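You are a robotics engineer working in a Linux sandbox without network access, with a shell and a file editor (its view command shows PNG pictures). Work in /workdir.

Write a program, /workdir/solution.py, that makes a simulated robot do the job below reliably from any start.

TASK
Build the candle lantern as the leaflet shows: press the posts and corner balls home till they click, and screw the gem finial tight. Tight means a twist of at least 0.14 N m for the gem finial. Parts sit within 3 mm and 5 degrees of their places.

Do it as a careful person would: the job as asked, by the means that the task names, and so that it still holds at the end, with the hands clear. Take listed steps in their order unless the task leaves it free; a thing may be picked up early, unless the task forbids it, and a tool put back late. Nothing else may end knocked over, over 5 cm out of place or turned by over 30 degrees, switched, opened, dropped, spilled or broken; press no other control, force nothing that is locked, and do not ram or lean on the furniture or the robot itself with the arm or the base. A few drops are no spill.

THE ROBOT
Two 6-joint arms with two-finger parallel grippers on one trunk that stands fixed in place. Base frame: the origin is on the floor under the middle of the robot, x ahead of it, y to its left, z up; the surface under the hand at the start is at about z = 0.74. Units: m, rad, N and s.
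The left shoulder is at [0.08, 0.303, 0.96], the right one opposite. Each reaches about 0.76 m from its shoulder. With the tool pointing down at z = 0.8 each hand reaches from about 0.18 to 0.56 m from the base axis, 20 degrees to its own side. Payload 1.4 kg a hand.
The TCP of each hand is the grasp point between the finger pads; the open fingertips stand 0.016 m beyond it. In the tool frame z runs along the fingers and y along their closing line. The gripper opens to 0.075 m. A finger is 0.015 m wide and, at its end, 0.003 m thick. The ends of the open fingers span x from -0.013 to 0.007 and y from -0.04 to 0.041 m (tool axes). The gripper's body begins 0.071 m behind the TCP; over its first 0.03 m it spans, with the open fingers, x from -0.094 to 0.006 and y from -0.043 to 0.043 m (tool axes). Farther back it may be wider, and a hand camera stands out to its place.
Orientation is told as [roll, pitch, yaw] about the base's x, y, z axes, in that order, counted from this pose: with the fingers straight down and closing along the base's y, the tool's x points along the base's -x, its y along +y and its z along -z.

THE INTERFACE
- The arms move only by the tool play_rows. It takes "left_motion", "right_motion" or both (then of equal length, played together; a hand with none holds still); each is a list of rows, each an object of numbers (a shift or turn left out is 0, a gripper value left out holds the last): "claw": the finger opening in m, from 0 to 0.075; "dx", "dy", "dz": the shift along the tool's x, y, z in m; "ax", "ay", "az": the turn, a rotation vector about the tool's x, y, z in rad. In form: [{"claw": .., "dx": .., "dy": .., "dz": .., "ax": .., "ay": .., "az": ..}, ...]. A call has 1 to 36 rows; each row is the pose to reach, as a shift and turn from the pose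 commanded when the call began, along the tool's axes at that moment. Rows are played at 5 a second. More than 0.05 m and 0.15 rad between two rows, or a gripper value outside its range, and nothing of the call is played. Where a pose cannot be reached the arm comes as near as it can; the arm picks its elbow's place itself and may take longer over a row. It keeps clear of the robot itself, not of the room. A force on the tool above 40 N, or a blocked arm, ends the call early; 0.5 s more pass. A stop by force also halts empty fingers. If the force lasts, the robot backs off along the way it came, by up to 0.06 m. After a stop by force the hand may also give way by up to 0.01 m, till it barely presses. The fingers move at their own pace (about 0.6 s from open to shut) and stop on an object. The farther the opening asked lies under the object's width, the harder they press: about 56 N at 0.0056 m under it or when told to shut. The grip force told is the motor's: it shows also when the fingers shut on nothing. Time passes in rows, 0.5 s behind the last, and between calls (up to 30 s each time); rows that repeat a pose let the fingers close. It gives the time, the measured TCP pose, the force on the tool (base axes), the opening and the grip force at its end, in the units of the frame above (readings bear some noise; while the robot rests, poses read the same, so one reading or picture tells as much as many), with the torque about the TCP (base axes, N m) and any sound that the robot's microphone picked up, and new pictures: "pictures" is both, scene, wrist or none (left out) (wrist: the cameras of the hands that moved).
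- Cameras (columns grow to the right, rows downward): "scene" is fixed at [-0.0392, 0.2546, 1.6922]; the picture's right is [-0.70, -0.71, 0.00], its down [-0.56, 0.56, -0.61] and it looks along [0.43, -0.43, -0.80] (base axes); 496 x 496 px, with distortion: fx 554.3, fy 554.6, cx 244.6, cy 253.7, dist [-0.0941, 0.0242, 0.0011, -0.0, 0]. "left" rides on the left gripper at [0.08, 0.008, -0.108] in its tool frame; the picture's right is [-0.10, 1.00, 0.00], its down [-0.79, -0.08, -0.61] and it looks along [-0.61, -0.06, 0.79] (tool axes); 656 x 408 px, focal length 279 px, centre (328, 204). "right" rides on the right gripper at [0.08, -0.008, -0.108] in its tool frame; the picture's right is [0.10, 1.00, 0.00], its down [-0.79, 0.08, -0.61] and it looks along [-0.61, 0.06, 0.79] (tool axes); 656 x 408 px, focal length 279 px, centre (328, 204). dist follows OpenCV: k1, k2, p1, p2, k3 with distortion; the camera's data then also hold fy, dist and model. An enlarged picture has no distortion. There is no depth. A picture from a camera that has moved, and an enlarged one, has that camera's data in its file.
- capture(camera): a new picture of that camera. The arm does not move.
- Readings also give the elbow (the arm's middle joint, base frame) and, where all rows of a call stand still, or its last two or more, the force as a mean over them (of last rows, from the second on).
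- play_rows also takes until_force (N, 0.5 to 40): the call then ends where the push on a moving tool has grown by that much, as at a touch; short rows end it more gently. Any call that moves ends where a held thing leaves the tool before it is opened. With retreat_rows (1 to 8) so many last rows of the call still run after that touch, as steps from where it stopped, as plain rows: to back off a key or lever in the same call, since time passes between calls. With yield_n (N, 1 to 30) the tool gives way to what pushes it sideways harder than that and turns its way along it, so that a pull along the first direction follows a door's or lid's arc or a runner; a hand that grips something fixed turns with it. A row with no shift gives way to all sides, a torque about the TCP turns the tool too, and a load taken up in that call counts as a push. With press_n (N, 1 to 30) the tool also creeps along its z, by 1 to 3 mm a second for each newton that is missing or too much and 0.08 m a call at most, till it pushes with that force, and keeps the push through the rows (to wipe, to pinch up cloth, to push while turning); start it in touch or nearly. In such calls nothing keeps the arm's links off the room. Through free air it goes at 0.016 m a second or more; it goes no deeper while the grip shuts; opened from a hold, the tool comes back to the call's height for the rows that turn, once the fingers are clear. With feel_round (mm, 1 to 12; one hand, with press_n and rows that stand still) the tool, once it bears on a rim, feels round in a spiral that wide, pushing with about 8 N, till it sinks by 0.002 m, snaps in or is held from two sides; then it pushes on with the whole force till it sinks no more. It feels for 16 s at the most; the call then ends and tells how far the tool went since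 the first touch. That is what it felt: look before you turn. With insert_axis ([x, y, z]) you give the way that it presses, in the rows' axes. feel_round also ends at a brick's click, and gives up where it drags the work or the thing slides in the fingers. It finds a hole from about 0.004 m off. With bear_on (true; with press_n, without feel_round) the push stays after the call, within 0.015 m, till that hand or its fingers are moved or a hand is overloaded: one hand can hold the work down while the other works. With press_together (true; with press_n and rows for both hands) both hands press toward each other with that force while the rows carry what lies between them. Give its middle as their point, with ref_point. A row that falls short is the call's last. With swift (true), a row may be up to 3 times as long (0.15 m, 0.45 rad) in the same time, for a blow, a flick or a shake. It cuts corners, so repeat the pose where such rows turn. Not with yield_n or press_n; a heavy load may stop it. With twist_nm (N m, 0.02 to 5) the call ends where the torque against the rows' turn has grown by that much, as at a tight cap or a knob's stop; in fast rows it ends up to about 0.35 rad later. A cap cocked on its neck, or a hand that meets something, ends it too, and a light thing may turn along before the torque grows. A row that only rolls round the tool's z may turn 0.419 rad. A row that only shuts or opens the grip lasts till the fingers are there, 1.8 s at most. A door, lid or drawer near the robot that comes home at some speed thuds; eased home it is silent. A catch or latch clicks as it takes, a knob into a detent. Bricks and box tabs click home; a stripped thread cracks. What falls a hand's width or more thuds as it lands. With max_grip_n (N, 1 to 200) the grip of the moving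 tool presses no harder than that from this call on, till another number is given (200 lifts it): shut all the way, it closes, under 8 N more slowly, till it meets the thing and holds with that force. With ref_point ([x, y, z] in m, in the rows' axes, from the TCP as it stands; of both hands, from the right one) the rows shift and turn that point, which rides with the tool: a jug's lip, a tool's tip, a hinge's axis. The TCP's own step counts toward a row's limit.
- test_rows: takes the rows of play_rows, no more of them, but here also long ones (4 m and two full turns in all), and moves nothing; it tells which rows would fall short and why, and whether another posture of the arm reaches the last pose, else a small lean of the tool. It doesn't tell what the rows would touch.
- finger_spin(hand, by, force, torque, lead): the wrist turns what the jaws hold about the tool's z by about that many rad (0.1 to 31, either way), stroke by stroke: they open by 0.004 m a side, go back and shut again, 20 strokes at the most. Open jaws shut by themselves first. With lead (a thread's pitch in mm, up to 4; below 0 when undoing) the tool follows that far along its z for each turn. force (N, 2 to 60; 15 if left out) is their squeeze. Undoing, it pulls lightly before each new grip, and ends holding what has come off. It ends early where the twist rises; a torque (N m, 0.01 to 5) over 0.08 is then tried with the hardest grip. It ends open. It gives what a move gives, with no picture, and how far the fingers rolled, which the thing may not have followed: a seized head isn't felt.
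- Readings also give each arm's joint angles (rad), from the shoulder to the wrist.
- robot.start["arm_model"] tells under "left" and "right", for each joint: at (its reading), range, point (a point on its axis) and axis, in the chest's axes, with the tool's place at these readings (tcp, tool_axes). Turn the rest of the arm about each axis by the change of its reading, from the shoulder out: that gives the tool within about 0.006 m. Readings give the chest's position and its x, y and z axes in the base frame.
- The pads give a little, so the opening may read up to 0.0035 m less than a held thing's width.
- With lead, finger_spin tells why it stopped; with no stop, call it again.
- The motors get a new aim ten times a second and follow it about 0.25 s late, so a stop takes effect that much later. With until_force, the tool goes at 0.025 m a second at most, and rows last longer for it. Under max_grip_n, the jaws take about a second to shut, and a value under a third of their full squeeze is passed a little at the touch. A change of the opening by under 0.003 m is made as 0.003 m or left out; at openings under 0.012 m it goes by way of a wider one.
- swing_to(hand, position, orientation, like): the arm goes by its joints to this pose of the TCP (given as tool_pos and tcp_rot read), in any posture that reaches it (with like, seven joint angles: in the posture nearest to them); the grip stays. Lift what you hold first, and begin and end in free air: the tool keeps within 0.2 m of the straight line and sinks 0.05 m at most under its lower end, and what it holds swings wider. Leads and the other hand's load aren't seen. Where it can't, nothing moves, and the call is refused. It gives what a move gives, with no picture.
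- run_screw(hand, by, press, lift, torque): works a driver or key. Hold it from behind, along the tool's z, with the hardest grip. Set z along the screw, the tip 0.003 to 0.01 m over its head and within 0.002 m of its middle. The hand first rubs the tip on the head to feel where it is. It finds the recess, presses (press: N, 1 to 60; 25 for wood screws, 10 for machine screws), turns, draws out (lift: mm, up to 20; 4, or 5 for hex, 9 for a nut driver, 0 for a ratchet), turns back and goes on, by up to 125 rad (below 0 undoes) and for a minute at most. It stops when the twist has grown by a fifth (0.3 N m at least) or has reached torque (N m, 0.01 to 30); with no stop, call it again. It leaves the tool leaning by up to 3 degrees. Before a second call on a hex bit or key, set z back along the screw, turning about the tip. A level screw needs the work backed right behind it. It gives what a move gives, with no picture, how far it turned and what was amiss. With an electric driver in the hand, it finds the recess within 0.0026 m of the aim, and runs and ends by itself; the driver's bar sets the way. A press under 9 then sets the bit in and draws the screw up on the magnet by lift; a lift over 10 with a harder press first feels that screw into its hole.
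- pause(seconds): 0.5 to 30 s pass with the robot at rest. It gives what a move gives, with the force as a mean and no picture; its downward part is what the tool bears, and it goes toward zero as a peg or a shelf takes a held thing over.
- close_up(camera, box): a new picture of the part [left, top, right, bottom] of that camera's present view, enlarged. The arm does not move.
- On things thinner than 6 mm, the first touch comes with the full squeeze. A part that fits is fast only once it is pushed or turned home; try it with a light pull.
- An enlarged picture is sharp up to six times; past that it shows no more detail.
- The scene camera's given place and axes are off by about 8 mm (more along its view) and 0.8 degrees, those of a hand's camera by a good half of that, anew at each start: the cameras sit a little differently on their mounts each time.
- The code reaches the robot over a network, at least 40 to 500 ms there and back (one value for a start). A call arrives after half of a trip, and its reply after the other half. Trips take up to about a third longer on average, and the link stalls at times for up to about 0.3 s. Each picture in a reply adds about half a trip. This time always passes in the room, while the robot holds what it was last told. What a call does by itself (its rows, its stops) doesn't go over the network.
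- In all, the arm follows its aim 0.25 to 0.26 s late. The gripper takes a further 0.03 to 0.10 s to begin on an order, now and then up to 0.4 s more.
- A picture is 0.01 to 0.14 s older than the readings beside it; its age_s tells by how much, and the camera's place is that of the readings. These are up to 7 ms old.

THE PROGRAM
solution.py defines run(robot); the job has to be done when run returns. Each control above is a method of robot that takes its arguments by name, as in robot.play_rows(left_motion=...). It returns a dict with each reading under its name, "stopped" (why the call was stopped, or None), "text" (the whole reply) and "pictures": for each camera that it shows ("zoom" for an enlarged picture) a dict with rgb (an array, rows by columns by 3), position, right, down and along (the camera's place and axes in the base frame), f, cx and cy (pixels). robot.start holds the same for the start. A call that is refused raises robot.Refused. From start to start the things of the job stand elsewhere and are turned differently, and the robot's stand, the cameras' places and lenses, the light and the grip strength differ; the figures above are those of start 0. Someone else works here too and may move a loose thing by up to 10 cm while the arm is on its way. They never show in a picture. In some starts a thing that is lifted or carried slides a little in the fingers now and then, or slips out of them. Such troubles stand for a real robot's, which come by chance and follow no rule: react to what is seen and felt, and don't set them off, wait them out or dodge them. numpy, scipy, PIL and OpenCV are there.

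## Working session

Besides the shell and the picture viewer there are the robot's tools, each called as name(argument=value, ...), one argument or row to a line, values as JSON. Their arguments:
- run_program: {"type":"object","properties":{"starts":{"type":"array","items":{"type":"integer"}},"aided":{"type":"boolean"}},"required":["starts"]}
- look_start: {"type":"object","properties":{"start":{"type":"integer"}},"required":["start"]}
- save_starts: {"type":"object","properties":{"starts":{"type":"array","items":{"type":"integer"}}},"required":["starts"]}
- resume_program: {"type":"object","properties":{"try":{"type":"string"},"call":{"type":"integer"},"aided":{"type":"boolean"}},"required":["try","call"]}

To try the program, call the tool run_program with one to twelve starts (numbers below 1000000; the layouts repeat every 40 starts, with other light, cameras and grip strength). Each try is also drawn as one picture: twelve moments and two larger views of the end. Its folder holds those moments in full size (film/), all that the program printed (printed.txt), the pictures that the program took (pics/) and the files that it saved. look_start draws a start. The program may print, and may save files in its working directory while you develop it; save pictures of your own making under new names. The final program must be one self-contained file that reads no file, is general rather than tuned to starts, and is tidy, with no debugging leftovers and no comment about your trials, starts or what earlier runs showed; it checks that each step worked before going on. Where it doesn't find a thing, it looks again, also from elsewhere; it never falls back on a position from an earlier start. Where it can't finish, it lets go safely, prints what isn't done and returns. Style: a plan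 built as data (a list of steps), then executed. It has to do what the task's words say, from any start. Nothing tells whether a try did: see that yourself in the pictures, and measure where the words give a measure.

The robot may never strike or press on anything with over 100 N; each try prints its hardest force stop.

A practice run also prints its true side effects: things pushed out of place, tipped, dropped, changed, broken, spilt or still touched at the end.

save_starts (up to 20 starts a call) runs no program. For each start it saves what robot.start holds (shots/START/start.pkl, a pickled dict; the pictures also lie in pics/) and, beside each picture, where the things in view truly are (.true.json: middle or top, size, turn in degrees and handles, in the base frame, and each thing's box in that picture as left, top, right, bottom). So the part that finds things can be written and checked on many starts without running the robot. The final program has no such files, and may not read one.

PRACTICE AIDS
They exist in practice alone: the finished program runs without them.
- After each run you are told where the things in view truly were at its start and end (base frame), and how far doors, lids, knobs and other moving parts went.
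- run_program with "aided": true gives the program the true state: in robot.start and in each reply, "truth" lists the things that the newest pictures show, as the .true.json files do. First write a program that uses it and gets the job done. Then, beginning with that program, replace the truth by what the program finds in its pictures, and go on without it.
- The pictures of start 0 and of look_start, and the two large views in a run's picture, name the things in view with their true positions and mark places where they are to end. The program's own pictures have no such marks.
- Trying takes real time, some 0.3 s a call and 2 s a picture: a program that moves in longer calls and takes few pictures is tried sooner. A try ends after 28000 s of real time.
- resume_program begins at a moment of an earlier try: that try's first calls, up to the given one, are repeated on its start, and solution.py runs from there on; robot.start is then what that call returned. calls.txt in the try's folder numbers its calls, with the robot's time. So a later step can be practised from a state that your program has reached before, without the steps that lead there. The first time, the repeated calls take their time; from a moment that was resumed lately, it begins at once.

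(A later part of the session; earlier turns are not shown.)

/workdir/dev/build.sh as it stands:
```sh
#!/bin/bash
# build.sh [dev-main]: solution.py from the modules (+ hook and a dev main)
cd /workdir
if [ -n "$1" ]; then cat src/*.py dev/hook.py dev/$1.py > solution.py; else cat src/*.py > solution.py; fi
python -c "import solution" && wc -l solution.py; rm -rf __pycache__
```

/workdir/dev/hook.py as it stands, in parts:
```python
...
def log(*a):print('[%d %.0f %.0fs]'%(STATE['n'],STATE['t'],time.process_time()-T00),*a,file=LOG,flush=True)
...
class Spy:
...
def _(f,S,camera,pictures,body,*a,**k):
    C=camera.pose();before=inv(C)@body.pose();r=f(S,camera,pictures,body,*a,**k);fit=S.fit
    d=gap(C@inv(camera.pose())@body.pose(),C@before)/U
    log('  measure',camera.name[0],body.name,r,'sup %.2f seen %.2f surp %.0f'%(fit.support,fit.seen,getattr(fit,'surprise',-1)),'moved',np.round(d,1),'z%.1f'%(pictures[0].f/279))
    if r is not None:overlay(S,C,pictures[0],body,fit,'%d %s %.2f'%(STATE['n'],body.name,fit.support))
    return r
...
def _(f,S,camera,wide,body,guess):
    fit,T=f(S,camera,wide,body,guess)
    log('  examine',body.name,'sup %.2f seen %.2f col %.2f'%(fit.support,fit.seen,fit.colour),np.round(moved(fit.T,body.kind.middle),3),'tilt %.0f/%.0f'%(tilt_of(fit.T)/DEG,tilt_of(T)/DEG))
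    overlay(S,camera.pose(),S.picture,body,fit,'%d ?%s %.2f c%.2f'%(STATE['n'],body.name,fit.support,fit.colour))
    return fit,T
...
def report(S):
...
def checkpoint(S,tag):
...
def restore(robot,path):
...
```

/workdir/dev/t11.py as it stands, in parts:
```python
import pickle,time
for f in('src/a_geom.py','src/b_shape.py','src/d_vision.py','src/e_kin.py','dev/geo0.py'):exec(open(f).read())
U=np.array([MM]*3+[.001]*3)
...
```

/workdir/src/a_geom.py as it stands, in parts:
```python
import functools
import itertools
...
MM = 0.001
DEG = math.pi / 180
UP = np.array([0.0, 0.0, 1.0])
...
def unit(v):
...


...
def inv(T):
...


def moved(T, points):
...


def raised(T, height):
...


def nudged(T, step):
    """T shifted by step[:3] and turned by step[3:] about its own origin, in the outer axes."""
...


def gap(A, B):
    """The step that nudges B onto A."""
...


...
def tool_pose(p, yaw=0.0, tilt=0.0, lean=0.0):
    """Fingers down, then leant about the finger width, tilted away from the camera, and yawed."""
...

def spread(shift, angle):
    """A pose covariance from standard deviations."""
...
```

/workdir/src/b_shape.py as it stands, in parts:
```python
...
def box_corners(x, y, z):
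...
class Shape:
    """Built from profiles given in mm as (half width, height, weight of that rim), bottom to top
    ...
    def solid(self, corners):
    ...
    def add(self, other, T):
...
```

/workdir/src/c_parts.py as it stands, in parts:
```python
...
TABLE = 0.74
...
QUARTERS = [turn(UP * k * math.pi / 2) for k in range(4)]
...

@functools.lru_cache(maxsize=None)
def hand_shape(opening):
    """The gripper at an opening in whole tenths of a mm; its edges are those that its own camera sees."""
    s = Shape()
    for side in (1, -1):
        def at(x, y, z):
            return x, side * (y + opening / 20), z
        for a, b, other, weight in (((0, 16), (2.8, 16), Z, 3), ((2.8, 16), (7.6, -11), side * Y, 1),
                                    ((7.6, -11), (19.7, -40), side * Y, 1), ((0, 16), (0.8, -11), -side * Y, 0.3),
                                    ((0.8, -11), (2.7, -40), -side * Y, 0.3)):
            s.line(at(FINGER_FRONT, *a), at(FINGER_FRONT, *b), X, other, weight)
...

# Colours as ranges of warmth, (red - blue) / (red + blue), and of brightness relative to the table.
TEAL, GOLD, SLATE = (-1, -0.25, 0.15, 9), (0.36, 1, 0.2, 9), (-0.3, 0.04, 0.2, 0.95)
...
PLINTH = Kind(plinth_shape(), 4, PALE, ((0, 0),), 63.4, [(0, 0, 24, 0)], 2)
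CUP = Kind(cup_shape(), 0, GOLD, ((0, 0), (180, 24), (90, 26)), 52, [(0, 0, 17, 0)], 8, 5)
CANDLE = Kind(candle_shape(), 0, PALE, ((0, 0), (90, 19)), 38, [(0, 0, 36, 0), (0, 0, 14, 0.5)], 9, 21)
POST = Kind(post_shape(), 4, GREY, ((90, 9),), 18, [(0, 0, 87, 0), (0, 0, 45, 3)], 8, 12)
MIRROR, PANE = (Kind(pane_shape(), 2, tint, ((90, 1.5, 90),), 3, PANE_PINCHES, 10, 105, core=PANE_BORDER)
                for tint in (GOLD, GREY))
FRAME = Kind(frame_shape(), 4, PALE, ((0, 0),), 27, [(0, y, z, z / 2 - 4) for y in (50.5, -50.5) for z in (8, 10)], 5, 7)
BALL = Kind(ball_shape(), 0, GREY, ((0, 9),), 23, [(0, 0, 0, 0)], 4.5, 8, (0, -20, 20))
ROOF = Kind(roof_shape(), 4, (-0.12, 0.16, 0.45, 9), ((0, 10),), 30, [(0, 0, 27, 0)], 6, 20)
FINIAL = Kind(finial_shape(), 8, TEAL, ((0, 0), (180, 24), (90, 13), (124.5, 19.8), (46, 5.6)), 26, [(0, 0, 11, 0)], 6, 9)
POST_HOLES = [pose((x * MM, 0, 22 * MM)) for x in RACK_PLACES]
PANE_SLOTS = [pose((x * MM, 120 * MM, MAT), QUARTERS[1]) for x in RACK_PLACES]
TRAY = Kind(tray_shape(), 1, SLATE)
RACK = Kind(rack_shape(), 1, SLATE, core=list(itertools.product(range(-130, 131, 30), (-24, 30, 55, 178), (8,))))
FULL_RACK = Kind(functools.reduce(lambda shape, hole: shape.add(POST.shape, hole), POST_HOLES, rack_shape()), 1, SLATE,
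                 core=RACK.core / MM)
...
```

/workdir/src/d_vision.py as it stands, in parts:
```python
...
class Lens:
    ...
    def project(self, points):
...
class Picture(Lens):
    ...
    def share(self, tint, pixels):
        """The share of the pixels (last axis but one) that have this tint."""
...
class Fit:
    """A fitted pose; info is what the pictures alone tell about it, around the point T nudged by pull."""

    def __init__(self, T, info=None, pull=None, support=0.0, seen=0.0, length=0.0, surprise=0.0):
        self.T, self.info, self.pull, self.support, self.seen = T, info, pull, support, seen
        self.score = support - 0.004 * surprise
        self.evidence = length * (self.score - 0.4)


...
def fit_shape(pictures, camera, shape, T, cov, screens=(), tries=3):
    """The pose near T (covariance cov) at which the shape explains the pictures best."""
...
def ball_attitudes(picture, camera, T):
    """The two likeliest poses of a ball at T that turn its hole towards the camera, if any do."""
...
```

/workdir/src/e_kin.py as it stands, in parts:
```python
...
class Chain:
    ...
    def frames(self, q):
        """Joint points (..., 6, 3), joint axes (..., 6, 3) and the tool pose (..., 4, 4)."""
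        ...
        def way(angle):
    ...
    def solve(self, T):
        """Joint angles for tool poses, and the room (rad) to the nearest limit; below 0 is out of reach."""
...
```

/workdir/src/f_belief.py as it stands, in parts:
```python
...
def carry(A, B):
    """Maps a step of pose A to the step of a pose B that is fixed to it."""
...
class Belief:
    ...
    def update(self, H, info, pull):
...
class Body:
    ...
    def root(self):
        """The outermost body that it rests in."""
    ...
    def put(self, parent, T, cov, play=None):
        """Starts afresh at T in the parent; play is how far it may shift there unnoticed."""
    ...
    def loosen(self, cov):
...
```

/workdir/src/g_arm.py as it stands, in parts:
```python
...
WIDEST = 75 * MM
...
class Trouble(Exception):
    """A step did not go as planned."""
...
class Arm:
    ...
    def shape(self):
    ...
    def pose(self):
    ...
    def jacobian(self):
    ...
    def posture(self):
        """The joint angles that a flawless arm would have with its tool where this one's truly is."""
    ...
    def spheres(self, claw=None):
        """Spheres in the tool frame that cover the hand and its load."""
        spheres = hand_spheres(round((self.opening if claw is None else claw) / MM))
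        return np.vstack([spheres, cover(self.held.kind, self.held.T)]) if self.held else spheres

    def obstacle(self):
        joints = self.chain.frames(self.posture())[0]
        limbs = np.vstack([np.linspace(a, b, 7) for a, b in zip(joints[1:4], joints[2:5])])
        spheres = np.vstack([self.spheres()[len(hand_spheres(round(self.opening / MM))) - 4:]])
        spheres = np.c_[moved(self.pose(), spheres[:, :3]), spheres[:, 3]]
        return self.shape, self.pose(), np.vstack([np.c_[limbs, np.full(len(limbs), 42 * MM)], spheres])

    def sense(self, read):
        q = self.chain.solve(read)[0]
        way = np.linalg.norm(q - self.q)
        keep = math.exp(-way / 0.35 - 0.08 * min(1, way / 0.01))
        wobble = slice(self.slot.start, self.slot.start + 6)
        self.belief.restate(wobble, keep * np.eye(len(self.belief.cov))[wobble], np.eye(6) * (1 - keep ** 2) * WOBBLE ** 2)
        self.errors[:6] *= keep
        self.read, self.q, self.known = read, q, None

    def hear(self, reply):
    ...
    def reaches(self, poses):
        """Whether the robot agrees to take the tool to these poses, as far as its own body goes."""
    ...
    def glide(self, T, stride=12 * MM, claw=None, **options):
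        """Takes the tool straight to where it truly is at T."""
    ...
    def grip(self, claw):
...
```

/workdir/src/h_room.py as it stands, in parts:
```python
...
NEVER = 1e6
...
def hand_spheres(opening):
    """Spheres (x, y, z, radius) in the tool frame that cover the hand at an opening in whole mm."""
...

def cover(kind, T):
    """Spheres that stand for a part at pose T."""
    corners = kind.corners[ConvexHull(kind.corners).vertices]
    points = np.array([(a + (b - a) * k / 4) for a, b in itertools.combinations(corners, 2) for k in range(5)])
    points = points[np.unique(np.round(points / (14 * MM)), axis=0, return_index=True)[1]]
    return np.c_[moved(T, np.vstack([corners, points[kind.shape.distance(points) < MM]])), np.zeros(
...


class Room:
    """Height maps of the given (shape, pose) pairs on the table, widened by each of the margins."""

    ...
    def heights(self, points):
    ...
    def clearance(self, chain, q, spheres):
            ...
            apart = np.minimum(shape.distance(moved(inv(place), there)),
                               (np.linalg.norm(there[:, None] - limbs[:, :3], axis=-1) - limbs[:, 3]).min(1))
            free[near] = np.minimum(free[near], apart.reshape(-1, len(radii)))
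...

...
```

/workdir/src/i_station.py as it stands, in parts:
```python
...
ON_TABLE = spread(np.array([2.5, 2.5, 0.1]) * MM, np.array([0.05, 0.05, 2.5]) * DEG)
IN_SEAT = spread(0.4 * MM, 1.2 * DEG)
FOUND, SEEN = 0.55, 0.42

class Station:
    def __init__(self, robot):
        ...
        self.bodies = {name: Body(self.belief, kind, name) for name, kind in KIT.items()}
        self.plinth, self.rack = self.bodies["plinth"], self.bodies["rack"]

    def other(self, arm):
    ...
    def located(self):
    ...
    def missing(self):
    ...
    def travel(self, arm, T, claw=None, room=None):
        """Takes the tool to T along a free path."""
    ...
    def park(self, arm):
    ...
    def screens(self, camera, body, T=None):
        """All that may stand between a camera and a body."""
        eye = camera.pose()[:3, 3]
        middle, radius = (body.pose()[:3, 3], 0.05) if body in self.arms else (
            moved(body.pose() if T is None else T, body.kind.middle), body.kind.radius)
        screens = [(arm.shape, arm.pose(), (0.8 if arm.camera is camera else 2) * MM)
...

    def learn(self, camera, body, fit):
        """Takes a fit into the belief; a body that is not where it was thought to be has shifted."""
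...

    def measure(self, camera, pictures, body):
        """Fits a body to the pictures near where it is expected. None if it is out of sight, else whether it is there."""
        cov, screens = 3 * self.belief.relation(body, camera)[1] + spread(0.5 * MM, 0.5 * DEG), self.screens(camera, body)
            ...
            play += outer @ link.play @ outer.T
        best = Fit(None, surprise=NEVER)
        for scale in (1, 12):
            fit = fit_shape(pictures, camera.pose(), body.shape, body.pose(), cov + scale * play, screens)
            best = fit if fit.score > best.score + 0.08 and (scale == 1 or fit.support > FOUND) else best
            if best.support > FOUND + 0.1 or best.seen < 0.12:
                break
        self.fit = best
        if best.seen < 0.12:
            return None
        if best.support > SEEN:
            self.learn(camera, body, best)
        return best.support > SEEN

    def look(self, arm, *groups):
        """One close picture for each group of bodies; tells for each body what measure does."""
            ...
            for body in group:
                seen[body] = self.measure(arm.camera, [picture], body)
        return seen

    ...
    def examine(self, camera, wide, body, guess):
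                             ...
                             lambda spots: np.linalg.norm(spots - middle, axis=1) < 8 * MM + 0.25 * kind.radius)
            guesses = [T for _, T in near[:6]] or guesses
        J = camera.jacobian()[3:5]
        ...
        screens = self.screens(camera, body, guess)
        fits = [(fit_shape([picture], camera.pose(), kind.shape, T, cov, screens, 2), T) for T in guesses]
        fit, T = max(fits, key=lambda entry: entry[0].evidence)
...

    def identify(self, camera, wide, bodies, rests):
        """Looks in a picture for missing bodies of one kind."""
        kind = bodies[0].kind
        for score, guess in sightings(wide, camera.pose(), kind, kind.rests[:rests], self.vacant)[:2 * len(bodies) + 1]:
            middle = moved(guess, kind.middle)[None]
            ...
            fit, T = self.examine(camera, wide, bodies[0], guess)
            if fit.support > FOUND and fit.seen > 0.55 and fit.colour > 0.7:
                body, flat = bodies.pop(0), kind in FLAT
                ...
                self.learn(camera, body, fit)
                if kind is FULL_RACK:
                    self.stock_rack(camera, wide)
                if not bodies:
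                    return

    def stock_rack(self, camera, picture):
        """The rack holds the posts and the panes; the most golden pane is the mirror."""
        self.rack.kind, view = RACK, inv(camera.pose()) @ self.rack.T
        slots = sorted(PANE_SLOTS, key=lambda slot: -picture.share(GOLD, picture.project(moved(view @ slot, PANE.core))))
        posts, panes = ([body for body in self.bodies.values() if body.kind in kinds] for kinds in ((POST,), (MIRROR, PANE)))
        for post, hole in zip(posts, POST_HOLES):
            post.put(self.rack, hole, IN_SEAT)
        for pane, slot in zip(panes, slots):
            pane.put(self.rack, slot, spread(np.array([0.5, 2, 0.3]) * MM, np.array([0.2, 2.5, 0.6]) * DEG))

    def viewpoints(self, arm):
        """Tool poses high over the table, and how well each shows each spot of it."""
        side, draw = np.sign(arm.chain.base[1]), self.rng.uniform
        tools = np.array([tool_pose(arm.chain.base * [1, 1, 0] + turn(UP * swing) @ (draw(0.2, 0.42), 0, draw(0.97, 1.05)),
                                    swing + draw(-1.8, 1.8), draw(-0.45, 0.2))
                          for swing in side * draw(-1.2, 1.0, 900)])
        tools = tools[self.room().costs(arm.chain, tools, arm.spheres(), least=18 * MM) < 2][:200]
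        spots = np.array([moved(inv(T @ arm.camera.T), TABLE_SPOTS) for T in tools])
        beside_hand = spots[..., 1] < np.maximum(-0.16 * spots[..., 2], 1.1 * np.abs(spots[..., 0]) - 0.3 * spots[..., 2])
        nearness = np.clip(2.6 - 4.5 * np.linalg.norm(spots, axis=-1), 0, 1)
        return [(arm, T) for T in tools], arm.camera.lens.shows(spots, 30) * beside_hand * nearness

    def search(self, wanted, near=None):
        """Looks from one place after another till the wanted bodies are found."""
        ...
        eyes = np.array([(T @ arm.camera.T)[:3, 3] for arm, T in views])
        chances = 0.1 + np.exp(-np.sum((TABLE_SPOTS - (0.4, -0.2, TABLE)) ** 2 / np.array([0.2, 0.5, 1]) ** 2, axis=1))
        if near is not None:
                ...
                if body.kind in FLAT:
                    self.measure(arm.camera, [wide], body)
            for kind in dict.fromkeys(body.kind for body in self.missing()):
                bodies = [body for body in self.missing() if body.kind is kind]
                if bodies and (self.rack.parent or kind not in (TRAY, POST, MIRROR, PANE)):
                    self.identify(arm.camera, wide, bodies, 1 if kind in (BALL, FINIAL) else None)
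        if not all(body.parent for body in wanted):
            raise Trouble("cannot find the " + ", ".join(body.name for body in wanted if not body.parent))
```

```bash
cd /workdir && python - <<'E'
p='src/c_parts.py';s=open(p).read()
s=s.replace('''# Colours as ranges''','''@functools.lru_cache(maxsize=None)
def hand_hull(opening):
    """The gripper with its camera, at an opening in whole mm."""
    s = Shape().add(hand_shape(10 * opening), np.eye(4))
    return s.solid(box_corners((64, 104), (-22, 22), (-134, -92))).solid(box_corners((-10, 70), (-10, 10), (-140, -110)))


# Colours as ranges''')
open(p,'w').write(s)

p='src/g_arm.py';s=open(p).read()
a=s.index('    def obstacle(self)');b=s.index('    def sense(self')
s=s[:a]+'''    def obstacle(self):
        """The hand's shape, with its load, and its pose, and spheres along the arm."""
        joints = self.chain.frames(self.posture())[0]
        limbs = np.vstack([np.linspace(a, b, 7) for a, b in zip(joints[1:4], joints[2:5])])
        hull = Shape().add(hand_hull(round(self.opening / MM)), np.eye(4))
        return hull.add(self.held.shape, self.held.T) if self.held else hull, self.pose(), limbs

'''+s[b:]
open(p,'w').write(s)

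p='src/h_room.py';s=open(p).read()
s=s.replace("(np.linalg.norm(there[:, None] - limbs[:, :3], axis=-1) - limbs[:, 3]).min(1))","np.linalg.norm(there[:, None] - limbs, axis=-1).min(1) - 42 * MM)")
a=s.index('def cover(');b=s.index('class Room')
s=s[:a]+'''@functools.lru_cache(maxsize=None)
def skin(kind):
    """Points on a part's outside."""
    corners = kind.corners[ConvexHull(kind.corners).vertices]
    points = np.array([a + (b - a) * k / 6 for a, b in itertools.combinations(corners, 2) for k in range(1, 6)])
    points = points[np.abs(kind.shape.distance(points)) < MM]
    return np.vstack([corners, points[np.unique(np.round(points / (16 * MM)), axis=0, return_index=True)[1]]])


'''+s[b:]
open(p,'w').write(s)
p='src/g_arm.py';s=open(p).read()
s=s.replace("        return np.vstack([spheres, cover(self.held.kind, self.held.T)]) if self.held else spheres","""        load = moved(self.held.T, skin(self.held.kind)) if self.held else np.zeros((0, 3))
        return np.vstack([spheres, np.c_[load, np.zeros(len(load))]])""")
open(p,'w').write(s)

p='src/d_vision.py';s=open(p).read()
s+='''

def fit_part(picture, camera, body, T, cov, screens, tries=3):
    """As fit_shape; a ball may also have its hole anywhere else."""
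    fit = fit_shape([picture], camera, body.shape, T, cov, screens, tries)
    if getattr(body, "kind", None) is BALL and fit.seen > 0.3:
        sight = unit(camera[:3, 3] - T[:3, 3])
        if sight @ T[:3, 2] < -0.2:
            swing = Rotation.align_vectors([UP if sight[2] > 0.4 else sight], [T[:3, 2]])[0].as_matrix()
            blank = fit_shape([picture], camera, body.shape, pose(T[:3, 3], swing @ T[:3, :3]), cov, screens, tries)
            fit = max(fit, blank, key=lambda entry: entry.evidence)
        for there in ball_attitudes(picture, camera, fit.T):
            holed = fit_shape([picture], camera, body.shape, there, spread(0.5 * MM, 4 * DEG), screens, 1)
            fit = holed if holed.evidence > max(fit.evidence, 0) + 4 else fit
    return fit
'''
open(p,'w').write(s)

p='src/i_station.py';s=open(p).read()
s=s.replace("FOUND, SEEN = 0.55, 0.42","""SURE = {FULL_RACK: 0.38, RACK: 0.38, TRAY: 0.38, BALL: 0.45, PLINTH: 0.52}""")
s=s.replace("self.plinth, self.rack = self.bodies[\"plinth\"], self.bodies[\"rack\"]","self.plinth, self.rack, self.stocked = self.bodies[\"plinth\"], self.bodies[\"rack\"], False")
s=s.replace("def measure(self, camera, pictures, body):","def measure(self, camera, picture, body):").replace("Fits a body to the pictures","Fits a body to the picture")
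s=s.replace('''        best = Fit(None, surprise=NEVER)
        for scale in (1, 12):
            fit = fit_shape(pictures, camera.pose(), body.shape, body.pose(), cov + scale * play, screens)
            best = fit if fit.score > best.score + 0.08 and (scale == 1 or fit.support > FOUND) else best
            if best.support > FOUND + 0.1 or best.seen < 0.12:
                break
        self.fit = best
        if best.seen < 0.12:
            return None
        if best.support > SEEN:
            self.learn(camera, body, best)
        return best.support > SEEN
''','''        sure = SURE.get(getattr(body, "kind", None), 0.56)
        fit = fit_part(picture, camera.pose(), body, body.pose(), cov + play, screens)
        if fit.support < sure + 0.1 and fit.seen > 0.12:
            farther = fit_part(picture, camera.pose(), body, body.pose(), cov + 12 * play, screens)
            fit = farther if farther.support > max(sure, fit.support + 0.08) else fit
        self.fit = fit
        if fit.seen < 0.12:
            return None
        if fit.support > sure - 0.12:
            self.learn(camera, body, fit)
        return fit.support > sure - 0.12
''')
s=s.replace('''        eye = camera.pose()[:3, 3]
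        sight = fit.T[:3, 3] - eye
''','''        if getattr(body, "kind", None) is BALL and fit.T[:3, 2] @ body.pose()[:3, 2] < 0.97:
            body.T = pose(body.T[:3, 3], (inv(body.parent.pose()) @ fit.T)[:3, :3])
            body.loosen(spread(0, 10 * DEG))
        sight = fit.T[:3, 3] - camera.pose()[:3, 3]
''')
s=s.replace("self.measure(arm.camera, [picture], body)","self.measure(arm.camera, picture, body)").replace("self.measure(arm.camera, [wide], body)","self.measure(arm.camera, wide, body)")
s=s.replace("fit_shape([picture], camera.pose(), kind.shape, T, cov, screens, 2)","fit_part(picture, camera.pose(), body, T, cov, screens, 2)")
s=s.replace("near[:6]]","near[:2 * len(kind.rests)]]")
s=s.replace("if fit.support > FOUND and fit.seen > 0.55 and fit.colour > 0.7:","if fit.support > SURE.get(kind, 0.6) and fit.seen > (0.4 if kind.radius > 0.12 else 0.6) and fit.colour > 0.65:")
s=s.replace('''                if kind is FULL_RACK:
                    self.stock_rack(camera, wide)
''','''                if kind is FULL_RACK:
                    body.kind = RACK
                    for post, hole in zip([post for post in self.missing() if post.kind is POST], POST_HOLES):
                        post.put(body, hole, IN_SEAT)
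''')
a=s.index('    def stock_rack');b=s.index('    def viewpoints')
s=s[:a]+'''    def stock_rack(self, camera, picture):
        """The rack's slots hold the panes; the golden one is the mirror."""
        view = inv(camera.pose()) @ self.rack.T
        gold = np.array([picture.share(GOLD, picture.project(moved(view @ slot, PANE.core))) for slot in PANE_SLOTS])
        self.stocked = np.sort(gold)[-1] > np.sort(gold)[-2] + 0.4
        panes = [body for body in self.bodies.values() if body.kind in (MIRROR, PANE)]
        for pane, slot in zip(panes, np.argsort(-gold)) if self.stocked else ():
            pane.put(self.rack, PANE_SLOTS[slot], spread(np.array([0.5, 2, 0.3]) * MM, np.array([0.2, 2.5, 0.6]) * DEG))

    def settle(self, body):
        """A loose thing rests on the table or on a mat."""
        T = body.pose()
        corners = moved(T, body.kind.corners)
        ground = Room([(mat.shape, mat.T) for mat in self.located() if mat.kind in (RACK, TRAY)]).heights(corners)[:, 0]
        above = corners[:, 2] - ground
        if body.parent is self.belief and np.ptp(ground) < MM and abs(above.min()) < 7 * MM:
            H = body.jacobian()[2:3] + np.cross(corners[above.argmin()] - T[:3, 3], UP) @ body.jacobian()[3:]
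            info = np.array([[(1.2 * MM) ** -2]])
            self.belief.update(H, info, info[0] * -above.min())

'''+s[b:]
s=s.replace('''                if bodies and (self.rack.parent or kind not in (TRAY, POST, MIRROR, PANE)):
                    self.identify(arm.camera, wide, bodies, 1 if kind in (BALL, FINIAL) else None)
''','''                if kind is MIRROR and self.rack.parent and not self.stocked:
                    self.stock_rack(arm.camera, wide)
                elif bodies and (self.rack.parent or kind in (PLINTH, FULL_RACK)) and (self.stocked or kind is not PANE):
                    self.identify(arm.camera, wide, bodies, 1 if kind is FINIAL else None)
''')
s=s.replace("(0.4, -0.2, TABLE)","(0.4, -0.12, TABLE)").replace("[:2 * len(bodies) + 1]","[:len(bodies) + 3]")
open(p,'w').write(s)
p='dev/hook.py';s=open(p).read()
s=s.replace("pictures[0]","pictures")
open(p,'w').write(s)
E
cat > src/j_grasps.py <<'E'


# ---------------------------------------------------------------------------
# Choosing grasps
# ---------------------------------------------------------------------------

GAPE = 13 * MM          # the fingers open this much wider than a part to take it
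SLACK = 7 * MM          # and this much to let it go
HAND_OVER = 7.0


def backed(distance):
    return lambda T: T @ pose((0, 0, -distance))


def lifted(height):
    return lambda T: raised(T, height)


def steepness(tools):
    return (np.arccos(np.clip(-tools[..., 2, 2], -1, 1)) / 0.65) ** 2


def spheres_at(opening):
    return hand_spheres(round(min(opening, WIDEST) / MM))


@functools.lru_cache(maxsize=None)
def awkwardness(kind):
    """The cost of each grasp by itself: only the fingers' pads may touch the part."""
    opening = round((kind.width + SLACK) / MM)
    spheres = hand_spheres(opening)
    free = [min((kind.shape.distance(moved(grasp, spheres[:, :3])) - spheres[:, 3]).min(),
                hand_hull(opening).distance(moved(inv(grasp), skin(kind))).min()) for grasp in kind.grasps]
    return np.where(np.array(free) > 0.3 * MM, kind.awkward, NEVER)


def crowding(kind, grasp, others):
    """The cost of a second hand at each of the other grasps while one holds the part."""
    opening = round(kind.width / MM)
    spheres, between = hand_spheres(opening).astype(np.float32), inv(grasp) @ others
    apart = np.flatnonzero(between[:, 2, 2] < 0.4)
    free = np.full(len(others), -1.0)
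    free[apart] = np.min([
        (hand_hull(opening).distance((spheres[:, :3] @ T[:, :3, :3].transpose(0, 2, 1) + T[:, None, :3, 3]).reshape(-1, 3))
         .reshape(-1, len(spheres)) - spheres[:, 3]).min(1) for T in (between[apart], np.linalg.inv(between[apart]))], axis=0)
    return np.where(free > 0.5 * MM, 4 * MM / (np.abs(free) + MM), NEVER)


@functools.lru_cache(maxsize=None)
def pair_costs(kind):
    """For each two grasps, the cost of passing the part from the first to the second."""
    usable = np.flatnonzero(awkwardness(kind) < NEVER)
    turns = kind.turns[::max(1, len(kind.turns) // 4)]
    costs = np.full((len(kind.grasps),) * 2, NEVER)
    for first in usable:
        seconds = usable[usable >= first]
        costs[first, seconds] = costs[seconds, first] = crowding(
            kind, kind.grasps[first], (turns[:, None] @ kind.grasps[seconds]).reshape(-1, 4, 4)).reshape(len(turns), -1).min(0)
    return costs + awkwardness(kind) + HAND_OVER


def pick_costs(room, arm, part, gape):
    """By turn and grasp."""
    kind = part.kind
    tools = part.pose() @ kind.turns[:, None] @ kind.grasps
    lifts = [backed(0.035), lifted(0.035)]
    return room.costs(arm.chain, tools, spheres_at(kind.width + gape), lifts) + steepness(tools) + awkwardness(kind)


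def place_costs(room, arm, kind, seat, grasps):
    """By turn and grasp."""
    tools = seat @ kind.turns[:, None] @ grasps
    lifts = [lifted(kind.entry + 12 * MM), backed(0.02)]
    return room.costs(arm.chain, tools, spheres_at(kind.width + SLACK), lifts) + steepness(tools) * (8 if kind is FINIAL else 1)


def meetings(room, giver, taker, options, costs, rng):
    """(cost, pose of the held part, option) for places in the air where the taker can come to the options."""
    part, count = giver.held, 8000
    places = np.tile(np.eye(4), (count, 1, 1))
    places[:, :3, :3] = Rotation.random(count, rng).as_matrix()
    places[:, :3, 3] = rng.uniform((0.24, -0.14, 0.93), (0.44, 0.14, 1.1), (count, 3))
    tools = places @ pose(-part.kind.pad)
    keep = (giver.chain.solve(tools)[1] > 0.15) & (tools[:, 2, 2] < 0.3)
    places, best = tools[keep] @ part.T, np.argsort(costs)[:40]
    best = best[costs[best] < NEVER]
    reached = np.minimum(*(taker.chain.solve(way(places[:, None] @ options[best]))[1] for way in (backed(0), backed(0.045))))
    rough = np.where(reached > 0.12, costs[best] + 0.012 / np.maximum(reached, 0.1) ** 2 + 4 * places[:, 2:3, 3], NEVER)
    where, which = np.unravel_index(np.argsort(rough, axis=None)[:min(400, (rough < NEVER).sum())], rough.shape)
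    total = (costs[best[which]] + room.costs(giver.chain, places[where] @ inv(part.T), giver.spheres(), least=15 * MM)
             + room.costs(taker.chain, places[where] @ options[best[which]], spheres_at(part.kind.width + GAPE),
                          [backed(0.045)], 15 * MM))
    return [(total[k], places[where[k]], options[best[which[k]]]) for k in np.argsort(total)[:8] if total[k] < NEVER]
E
cat > src/k_skills.py <<'E'


# ---------------------------------------------------------------------------
# Handling the parts
# ---------------------------------------------------------------------------

class Builder(Station):
    def steer(self, arm, goal, point=(0, 0, 0), within=(0.6, 0.6, 1.2), stride=8 * MM, **options):
        """Brings the tool to a pose, till a point that rides with it is within so many mm of its own place."""
        for _ in range(5):
            if arm.glide(goal, stride, **options):
                raise Trouble(f"the {arm.name} hand met something")
            miss = moved(goal, point) - moved(arm.pose(), point)
            if (np.abs(miss) < np.array(within) * MM).all():
                break

    def lose(self, part):
        """Forgets where a part is, and searches around the place where it last was."""
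        last, holder = moved(part.pose(), part.kind.middle), part.parent
        if holder in self.arms:
            holder.held = None
        part.parent = None
        self.search([part], last)
        raise Trouble(f"the {part.name} was not where it should have been")

    def approach(self, arm, part, grasp, gape):
        """Comes up to a part with open fingers, looking on the way."""
        claw = min(part.kind.width + gape, WIDEST)
        self.travel(arm, backed(0.035)(part.pose() @ grasp), claw)
        planned = part.pose() @ grasp
        for distance in (0.035, 0.012):
            seen = self.look(arm, [part], [arm])[part]
            if not seen and part.parent not in self.arms:
                arm.glide(backed(0.035)(planned))
                self.lose(part)
            shift = gap(part.pose() @ grasp, planned)
            if np.linalg.norm(shift[:3]) > 12 * MM or np.linalg.norm(shift[3:]) > 14 * DEG:
                raise Trouble(f"the {part.name} lies otherwise than it seemed")
            self.steer(arm, backed(0.012 if distance > 0.02 else 0)(part.pose() @ grasp), within=(1, 1, 1.5), until_force=18)

    def close(self, arm, part, grasp):
        """Shuts the fingers on a part, which they centre and square up between them."""
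        kind = part.kind
        arm.grip(0)
        if not -4.5 * MM < arm.opening - kind.width < 2.5 * MM:
            arm.grip(kind.width + GAPE)
            arm.glide(backed(0.035)(arm.pose()))
            raise Trouble(f"the fingers did not get hold of the {part.name}")
        pinch = grasp @ pose(kind.pad)
        step = gap(inv(arm.pose()) @ part.pose() @ pinch, pose(kind.pad)) * (1, 0, 1, kind is BALL, 1, kind is BALL)
        T = nudged(pose(kind.pad), step) @ inv(pinch)
        lever = carry(pose(kind.pad), T)
        cov, play = (lever @ spread(np.array(shifts) * MM, np.array(turns) * DEG) @ lever.T
                     for shifts, turns in (((1.2, 0.3, 1.2), (8, 8, 8) if kind is BALL else (1, 2.5, 1)), ((1.5, 0.2, 1.5), (0.7, 3, 0.7))))
        part.put(arm, T, cov, play)
        arm.held = part

    def check_hold(self, arm):
        """Looks at what the hand holds."""
        part = arm.held
        part.loosen(0.05 * part.play)
        if arm.opening < part.kind.width - 5 * MM or arm.opening < 0.3 * MM and not self.look(arm, [part])[part]:
            self.lose(part)
        if not self.look(arm, [part])[part]:
            log("HELD PART NOT SEEN")

    def pick(self, arm, part, grasp, gape):
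        self.park(self.other(arm))
        self.approach(arm, part, grasp, gape)
        axis = part.pose()[:3, 2] if part.parent is self.rack else UP
        self.close(arm, part, grasp)
        arm.glide(pose(axis * 0.035) @ arm.pose(), 5 * MM)
        self.check_hold(arm)

    def meet(self, giver, options, costs, claw):
        """Brings the held part to where the other hand can come to one of the options, and tells which."""
        taker, part = self.other(giver), giver.held
        for _, place, option in meetings(self.room(), giver, taker, options, costs, self.rng):
            if giver.reaches([place @ inv(part.T)]):
                if np.linalg.norm(taker.pose()[:3, 3] - place[:3, 3]) < 0.3:
                    self.park(taker)
                self.travel(giver, place @ inv(part.T))
                self.check_hold(giver)
                return option
        raise Trouble(f"the hands cannot meet at the {part.name}")

    def hand_over(self, giver, values):
        """Passes the held part to the other hand, in the grasp of least value."""
        taker, part, kind = self.other(giver), giver.held, giver.held.kind
        options = (kind.turns[::1 if kind.spins else 2, None] @ kind.grasps).reshape(-1, 4, 4)
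        costs = np.tile(values + awkwardness(kind), len(options) // len(values))
        usable = costs < NEVER
        costs[usable] += crowding(kind, inv(part.T), options[usable])
        grasp = self.meet(giver, options, costs, kind.width + GAPE)
        self.approach(taker, part, grasp, GAPE)
        self.close(taker, part, grasp)
        giver.held = None
        giver.grip(kind.width + GAPE)
        giver.glide(backed(0.04)(giver.pose()), 8 * MM)
        self.look(giver, [part])
        self.check_hold(taker)

    def inspect(self, arm):
        """Shows the underside of the held part to the other hand's camera."""
        viewer, part = self.other(arm), arm.held
        ways = itertools.product(np.arange(0, 2 * math.pi, 0.5), (0.45, 0.65))
        options = np.array([backed(0.04)(tool_pose((0, 0, 0), yaw, math.pi - tilt)) for yaw, tilt in ways])
        option = self.meet(arm, options, crowding(part.kind, inv(part.T), options), 30 * MM)
        self.travel(viewer, part.pose() @ option, 30 * MM)
        return self.look(viewer, [part])[part] and part.pose()[:3, 2] @ unit(part.pose()[:3, 3] - viewer.camera.pose()[:3, 3]) > 0.3

    def values(self, kind, seat, hand_overs):
        """For each arm and grasp, the cost of getting the part into its seat from there."""
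        room = self.room()
        direct = {arm: place_costs(room, arm, kind, seat, kind.grasps).min(0) for arm in self.arms}
        values = direct
        for _ in range(hand_overs):
            values = {arm: np.minimum(direct[arm], (pair_costs(kind) + values[self.other(arm)]).min(1)) for arm in self.arms}
        return values

    def fetch(self, parts, seat):
        """Picks up the one of the parts that is easiest to bring into the seat."""
        kind, room, choices = parts[0].kind, self.room(), []
        for part in parts:
            self.settle(part)
        for hand_overs, gape in ((0, GAPE), (2, GAPE), (2, SLACK)):
            if not choices or min(choice[0] for choice in choices) > (HAND_OVER + 8 if gape == GAPE else 30):
                values = self.values(kind, seat, hand_overs)
                for part, arm in itertools.product(parts, self.arms):
                    costs = pick_costs(room, arm, part, gape) + values[arm] + 3 * (gape < GAPE)
                    for k, g in zip(*np.unravel_index(np.argsort(costs, axis=None)[:40], costs.shape)):
                        if costs[k, g] < NEVER:
                            choices.append((costs[k, g], arm, part, kind.turns[k] @ kind.grasps[g], gape))
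        for cost, arm, part, grasp, gape in sorted(choices, key=lambda choice: choice[0]):
            self.park(self.other(arm))
            if arm.reaches([backed(0.035)(part.pose() @ grasp), part.pose() @ grasp]):
                log("FETCH", part.name, arm.name, "cost %.1f" % cost, "tilt %.0f" % (math.acos(-(part.pose() @ grasp)[2, 2]) / DEG))
                return self.pick(arm, part, grasp, gape)
        raise Trouble(f"no hand can take the {parts[0].name}")

    def insert(self, arm, step, spin):
        """Lines the held part up over its seat, and takes it down."""
        part, kind, mate = arm.held, arm.held.kind, self.bodies[step.mate]
        guides = [[body] for body in self.located() if body.parent is mate and body.kind is step.guide
                  and np.linalg.norm((body.T - step.seat)[:2, 3]) < 0.08]

        def tool(height):
            return mate.pose() @ raised(step.seat, height) @ spin @ inv(part.T)

        self.park(self.other(arm))
        self.travel(arm, tool(kind.entry + 12 * MM))
        for attempt in range(4):
            self.check_hold(arm)
            if self.look(arm, [mate], *guides)[mate] is False:
                raise Trouble(f"the {mate.name} is not where it was")
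            miss = gap(tool(kind.entry + 4 * MM) @ part.T, part.pose())
            log("ALIGN", miss / U)
            if attempt and np.linalg.norm(miss[:2]) < 0.7 * MM and np.linalg.norm(miss[3:]) < 1.2 * DEG:
                break
            self.steer(arm, tool(kind.entry + 4 * MM), part.T[:3, 3], (0.4, 0.4, 2), 4 * MM)
        for height in (kind.entry - 5 * MM, -1 * MM):
            arm.glide(tool(height), 4 * MM, until_force=12)
            log("DOWN", gap(tool(0) @ part.T, part.pose()) / U)
        if step.push:
            arm.play([arm.read] * 12, press_n=step.push, insert_axis=(arm.pose()[:3, :3].T @ -UP).tolist())
            log("PUSHED", gap(tool(0) @ part.T, part.pose()) / U)
        self.look(arm, [part], [mate])
        log("IN", gap(tool(0) @ part.T, part.pose()) / U)

    def release(self, arm, step, spin):
        part, mate = arm.held, self.bodies[step.mate]
        arm.grip(part.kind.width + SLACK)
        arm.held = None
        part.put(mate, step.seat @ spin, spread(1.5 * MM, 2 * DEG), IN_SEAT)
        mate.root().loosen(0.1 * ON_TABLE)
        arm.glide(pose(unit(UP - arm.pose()[:3, 2]) * 0.035) @ arm.pose(), 8 * MM)
        seen = self.look(arm, [mate], [part])
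        log("SEATED", seen[part], gap(part.T, step.seat @ spin) / U)

    def fit_in(self, step):
        """One move towards getting a part into the step's seat; tells whether it is in."""
        seat = self.bodies[step.mate].pose() @ step.seat
        arm = next((arm for arm in self.arms if arm.held), None)
        if not arm:
            self.fetch([body for body in self.located() if body.kind is step.kind and body.root() is not self.plinth], seat)
            if step.kind is BALL:
                arm = next(arm for arm in self.arms if arm.held)
                if arm.held.T[2, 2] < 0:
                    log("INSPECT", self.inspect(arm), arm.held.T[:3, 2])
            return False
        costs = place_costs(self.room(), arm, step.kind, seat, inv(arm.held.T)[None])[:, 0]
        log("PLACE costs", np.sort(costs)[:3])
        if costs.min() > HAND_OVER + 6:
            values = self.values(step.kind, seat, 1)[self.other(arm)]
            if values.min() + HAND_OVER < costs.min():
                self.hand_over(arm, values)
                return False
        spin = step.kind.turns[costs.argmin()]
        self.insert(arm, step, spin)
        self.release(arm, step, spin)
        return True
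E
cat > src/l_plan.py <<'E'


# ---------------------------------------------------------------------------
# The plan
# ---------------------------------------------------------------------------

Step = collections.namedtuple("Step", "name kind mate seat push guide", defaults=(0, None))


def seat_at(x, y, z, quarter=0):
    return pose(np.array([x, y, z]) * MM, QUARTERS[quarter])


FAR_TO_NEAR = {"far left": (1, 1), "far right": (1, -1), "near left": (-1, 1), "near right": (-1, -1)}
PLAN = [
    Step("cup in the ring", CUP, "plinth", seat_at(0, 0, 21)),
    Step("candle in the cup", CANDLE, "cup", seat_at(0, 0, 4)),
    *(Step(f"{corner} post", POST, "plinth", seat_at(50 * x, 50 * y, 21), push=25) for corner, (x, y) in FAR_TO_NEAR.items()),
    Step("mirror pane at the back", MIRROR, "plinth", seat_at(50, 0, 21, 1), guide=POST),
    Step("left lattice pane", PANE, "plinth", seat_at(0, 50, 21), guide=POST),
    Step("right lattice pane", PANE, "plinth", seat_at(0, -50, 21), guide=POST),
    Step("front lattice pane", PANE, "plinth", seat_at(-50, 0, 21, 1), guide=POST),
    Step("top frame", FRAME, "plinth", seat_at(0, 0, 119), guide=POST),
    *(Step(f"{corner} ball", BALL, "frame", seat_at(53 * x, 53 * y, 22), push=20) for corner, (x, y) in FAR_TO_NEAR.items()),
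    Step("roof", ROOF, "frame", seat_at(0, 0, 14)),
    Step("gem finial", FINIAL, "roof", seat_at(0, 0, 34)),
]
E
sed -i 's/^import functools/import collections\nimport functools/' src/a_geom.py
cat > dev/m2.py <<'E'
RESUME=None;UPTO=6
def run(robot):
    spy=Spy(robot)
    try:
        if RESUME:
            S=restore(spy,RESUME)
            for a in S.arms:
                if a.name+'_force' in robot.start:a.hear(robot.start)
        else:
            S=Builder(spy);S.done=0
            for arm in S.arms:
                arm.grip(14*MM);S.look(arm,[arm])
            S.search(list(S.bodies.values()));report(S)
        while S.done<UPTO:
            step=PLAN[S.done];checkpoint(S,step.name)
            for k in range(6):
                try:
                    if S.fit_in(step):break
                except Trouble as e:log('TROUBLE',e);print(step.name,e)
            else:break
            S.done+=1
        checkpoint(S,'end')
    except Exception:log(traceback.format_exc());print(traceback.format_exc()[-600:])
    report(S);print('calls',STATE['n'],'done',S.done)
E
dev/build.sh m2
```

```text
1875 solution.py
```

run_program(
  starts=[3],
)

```text
start 3: the program ran to its end; ended at 212 s after 170 calls; force stops 0; side effects: none; picture: runs/014_start3/film.png
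truly, at the start (base frame, m): lantern plinth middle [0.377, -0.105, 0.753], turned 30.0 degrees; mirror pane middle [0.25, 0.169, 0.797], turned -90.0 degrees; lattice pane middle [0.318, 0.169, 0.797], turned -90.0 degrees; lattice pane middle [0.386, 0.17, 0.797], turned -90.0 degrees; lattice pane middle [0.454, 0.171, 0.797], turned -90.0 degrees; candle cup middle [0.248, -0.285, 0.76], turned -147.0 degrees; battery candle middle [0.241, -0.382, 0.781], turned -22.0 degrees; top frame middle [0.39, -0.297, 0.759], turned 76.0 degrees; lantern roof middle [0.463, -0.474, 0.774], turned -89.0 degrees; grooved post middle [0.253, 0.049, 0.808], turned -90.0 degrees; grooved post middle [0.321, 0.049, 0.808], turned -90.0 degrees; grooved post middle [0.389, 0.05, 0.808], turned -90.0 degrees; grooved post middle [0.457, 0.051, 0.808], turned -90.0 degrees; gem finial middle [0.221, -0.462, 0.76], turned -90.0 degrees; corner ball middle [0.35, -0.465, 0.758], turned 141.0 degrees; corner ball middle [0.305, -0.422, 0.758], turned -80.0 degrees
truly, at the end (base frame, m): lantern plinth middle [0.377, -0.105, 0.753], turned 30.0 degrees; mirror pane middle [0.25, 0.169, 0.797], turned -90.0 degrees; lattice pane middle [0.318, 0.169, 0.797], turned -90.0 degrees; lattice pane middle [0.386, 0.17, 0.797], turned -90.0 degrees; lattice pane middle [0.454, 0.171, 0.797], turned -90.0 degrees; candle cup middle [0.377, -0.105, 0.772], turned 107.0 degrees; battery candle middle [0.376, -0.105, 0.797], turned -43.0 degrees; top frame middle [0.39, -0.297, 0.759], turned 76.0 degrees; lantern roof middle [0.463, -0.474, 0.774], turned -89.0 degrees; grooved post middle [0.253, 0.049, 0.808], turned -90.0 degrees; grooved post middle [0.395, -0.036, 0.808], turned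 -150.0 degrees; grooved post middle [0.389, 0.05, 0.808], turned -90.0 degrees; grooved post middle [0.457, 0.051, 0.808], turned -90.0 degrees; gem finial middle [0.221, -0.462, 0.76], turned -90.0 degrees; corner ball middle [0.35, -0.465, 0.758], turned 141.0 degrees; corner ball middle [0.305, -0.422, 0.758], turned -80.0 degrees
far right post the left arm finds no free way
far right post the left arm finds no free way
far right post the left arm finds no free way
far right post the left arm finds no free way
far right post the left arm finds no free way
far right post the left arm finds no free way
calls 170 done 3
```

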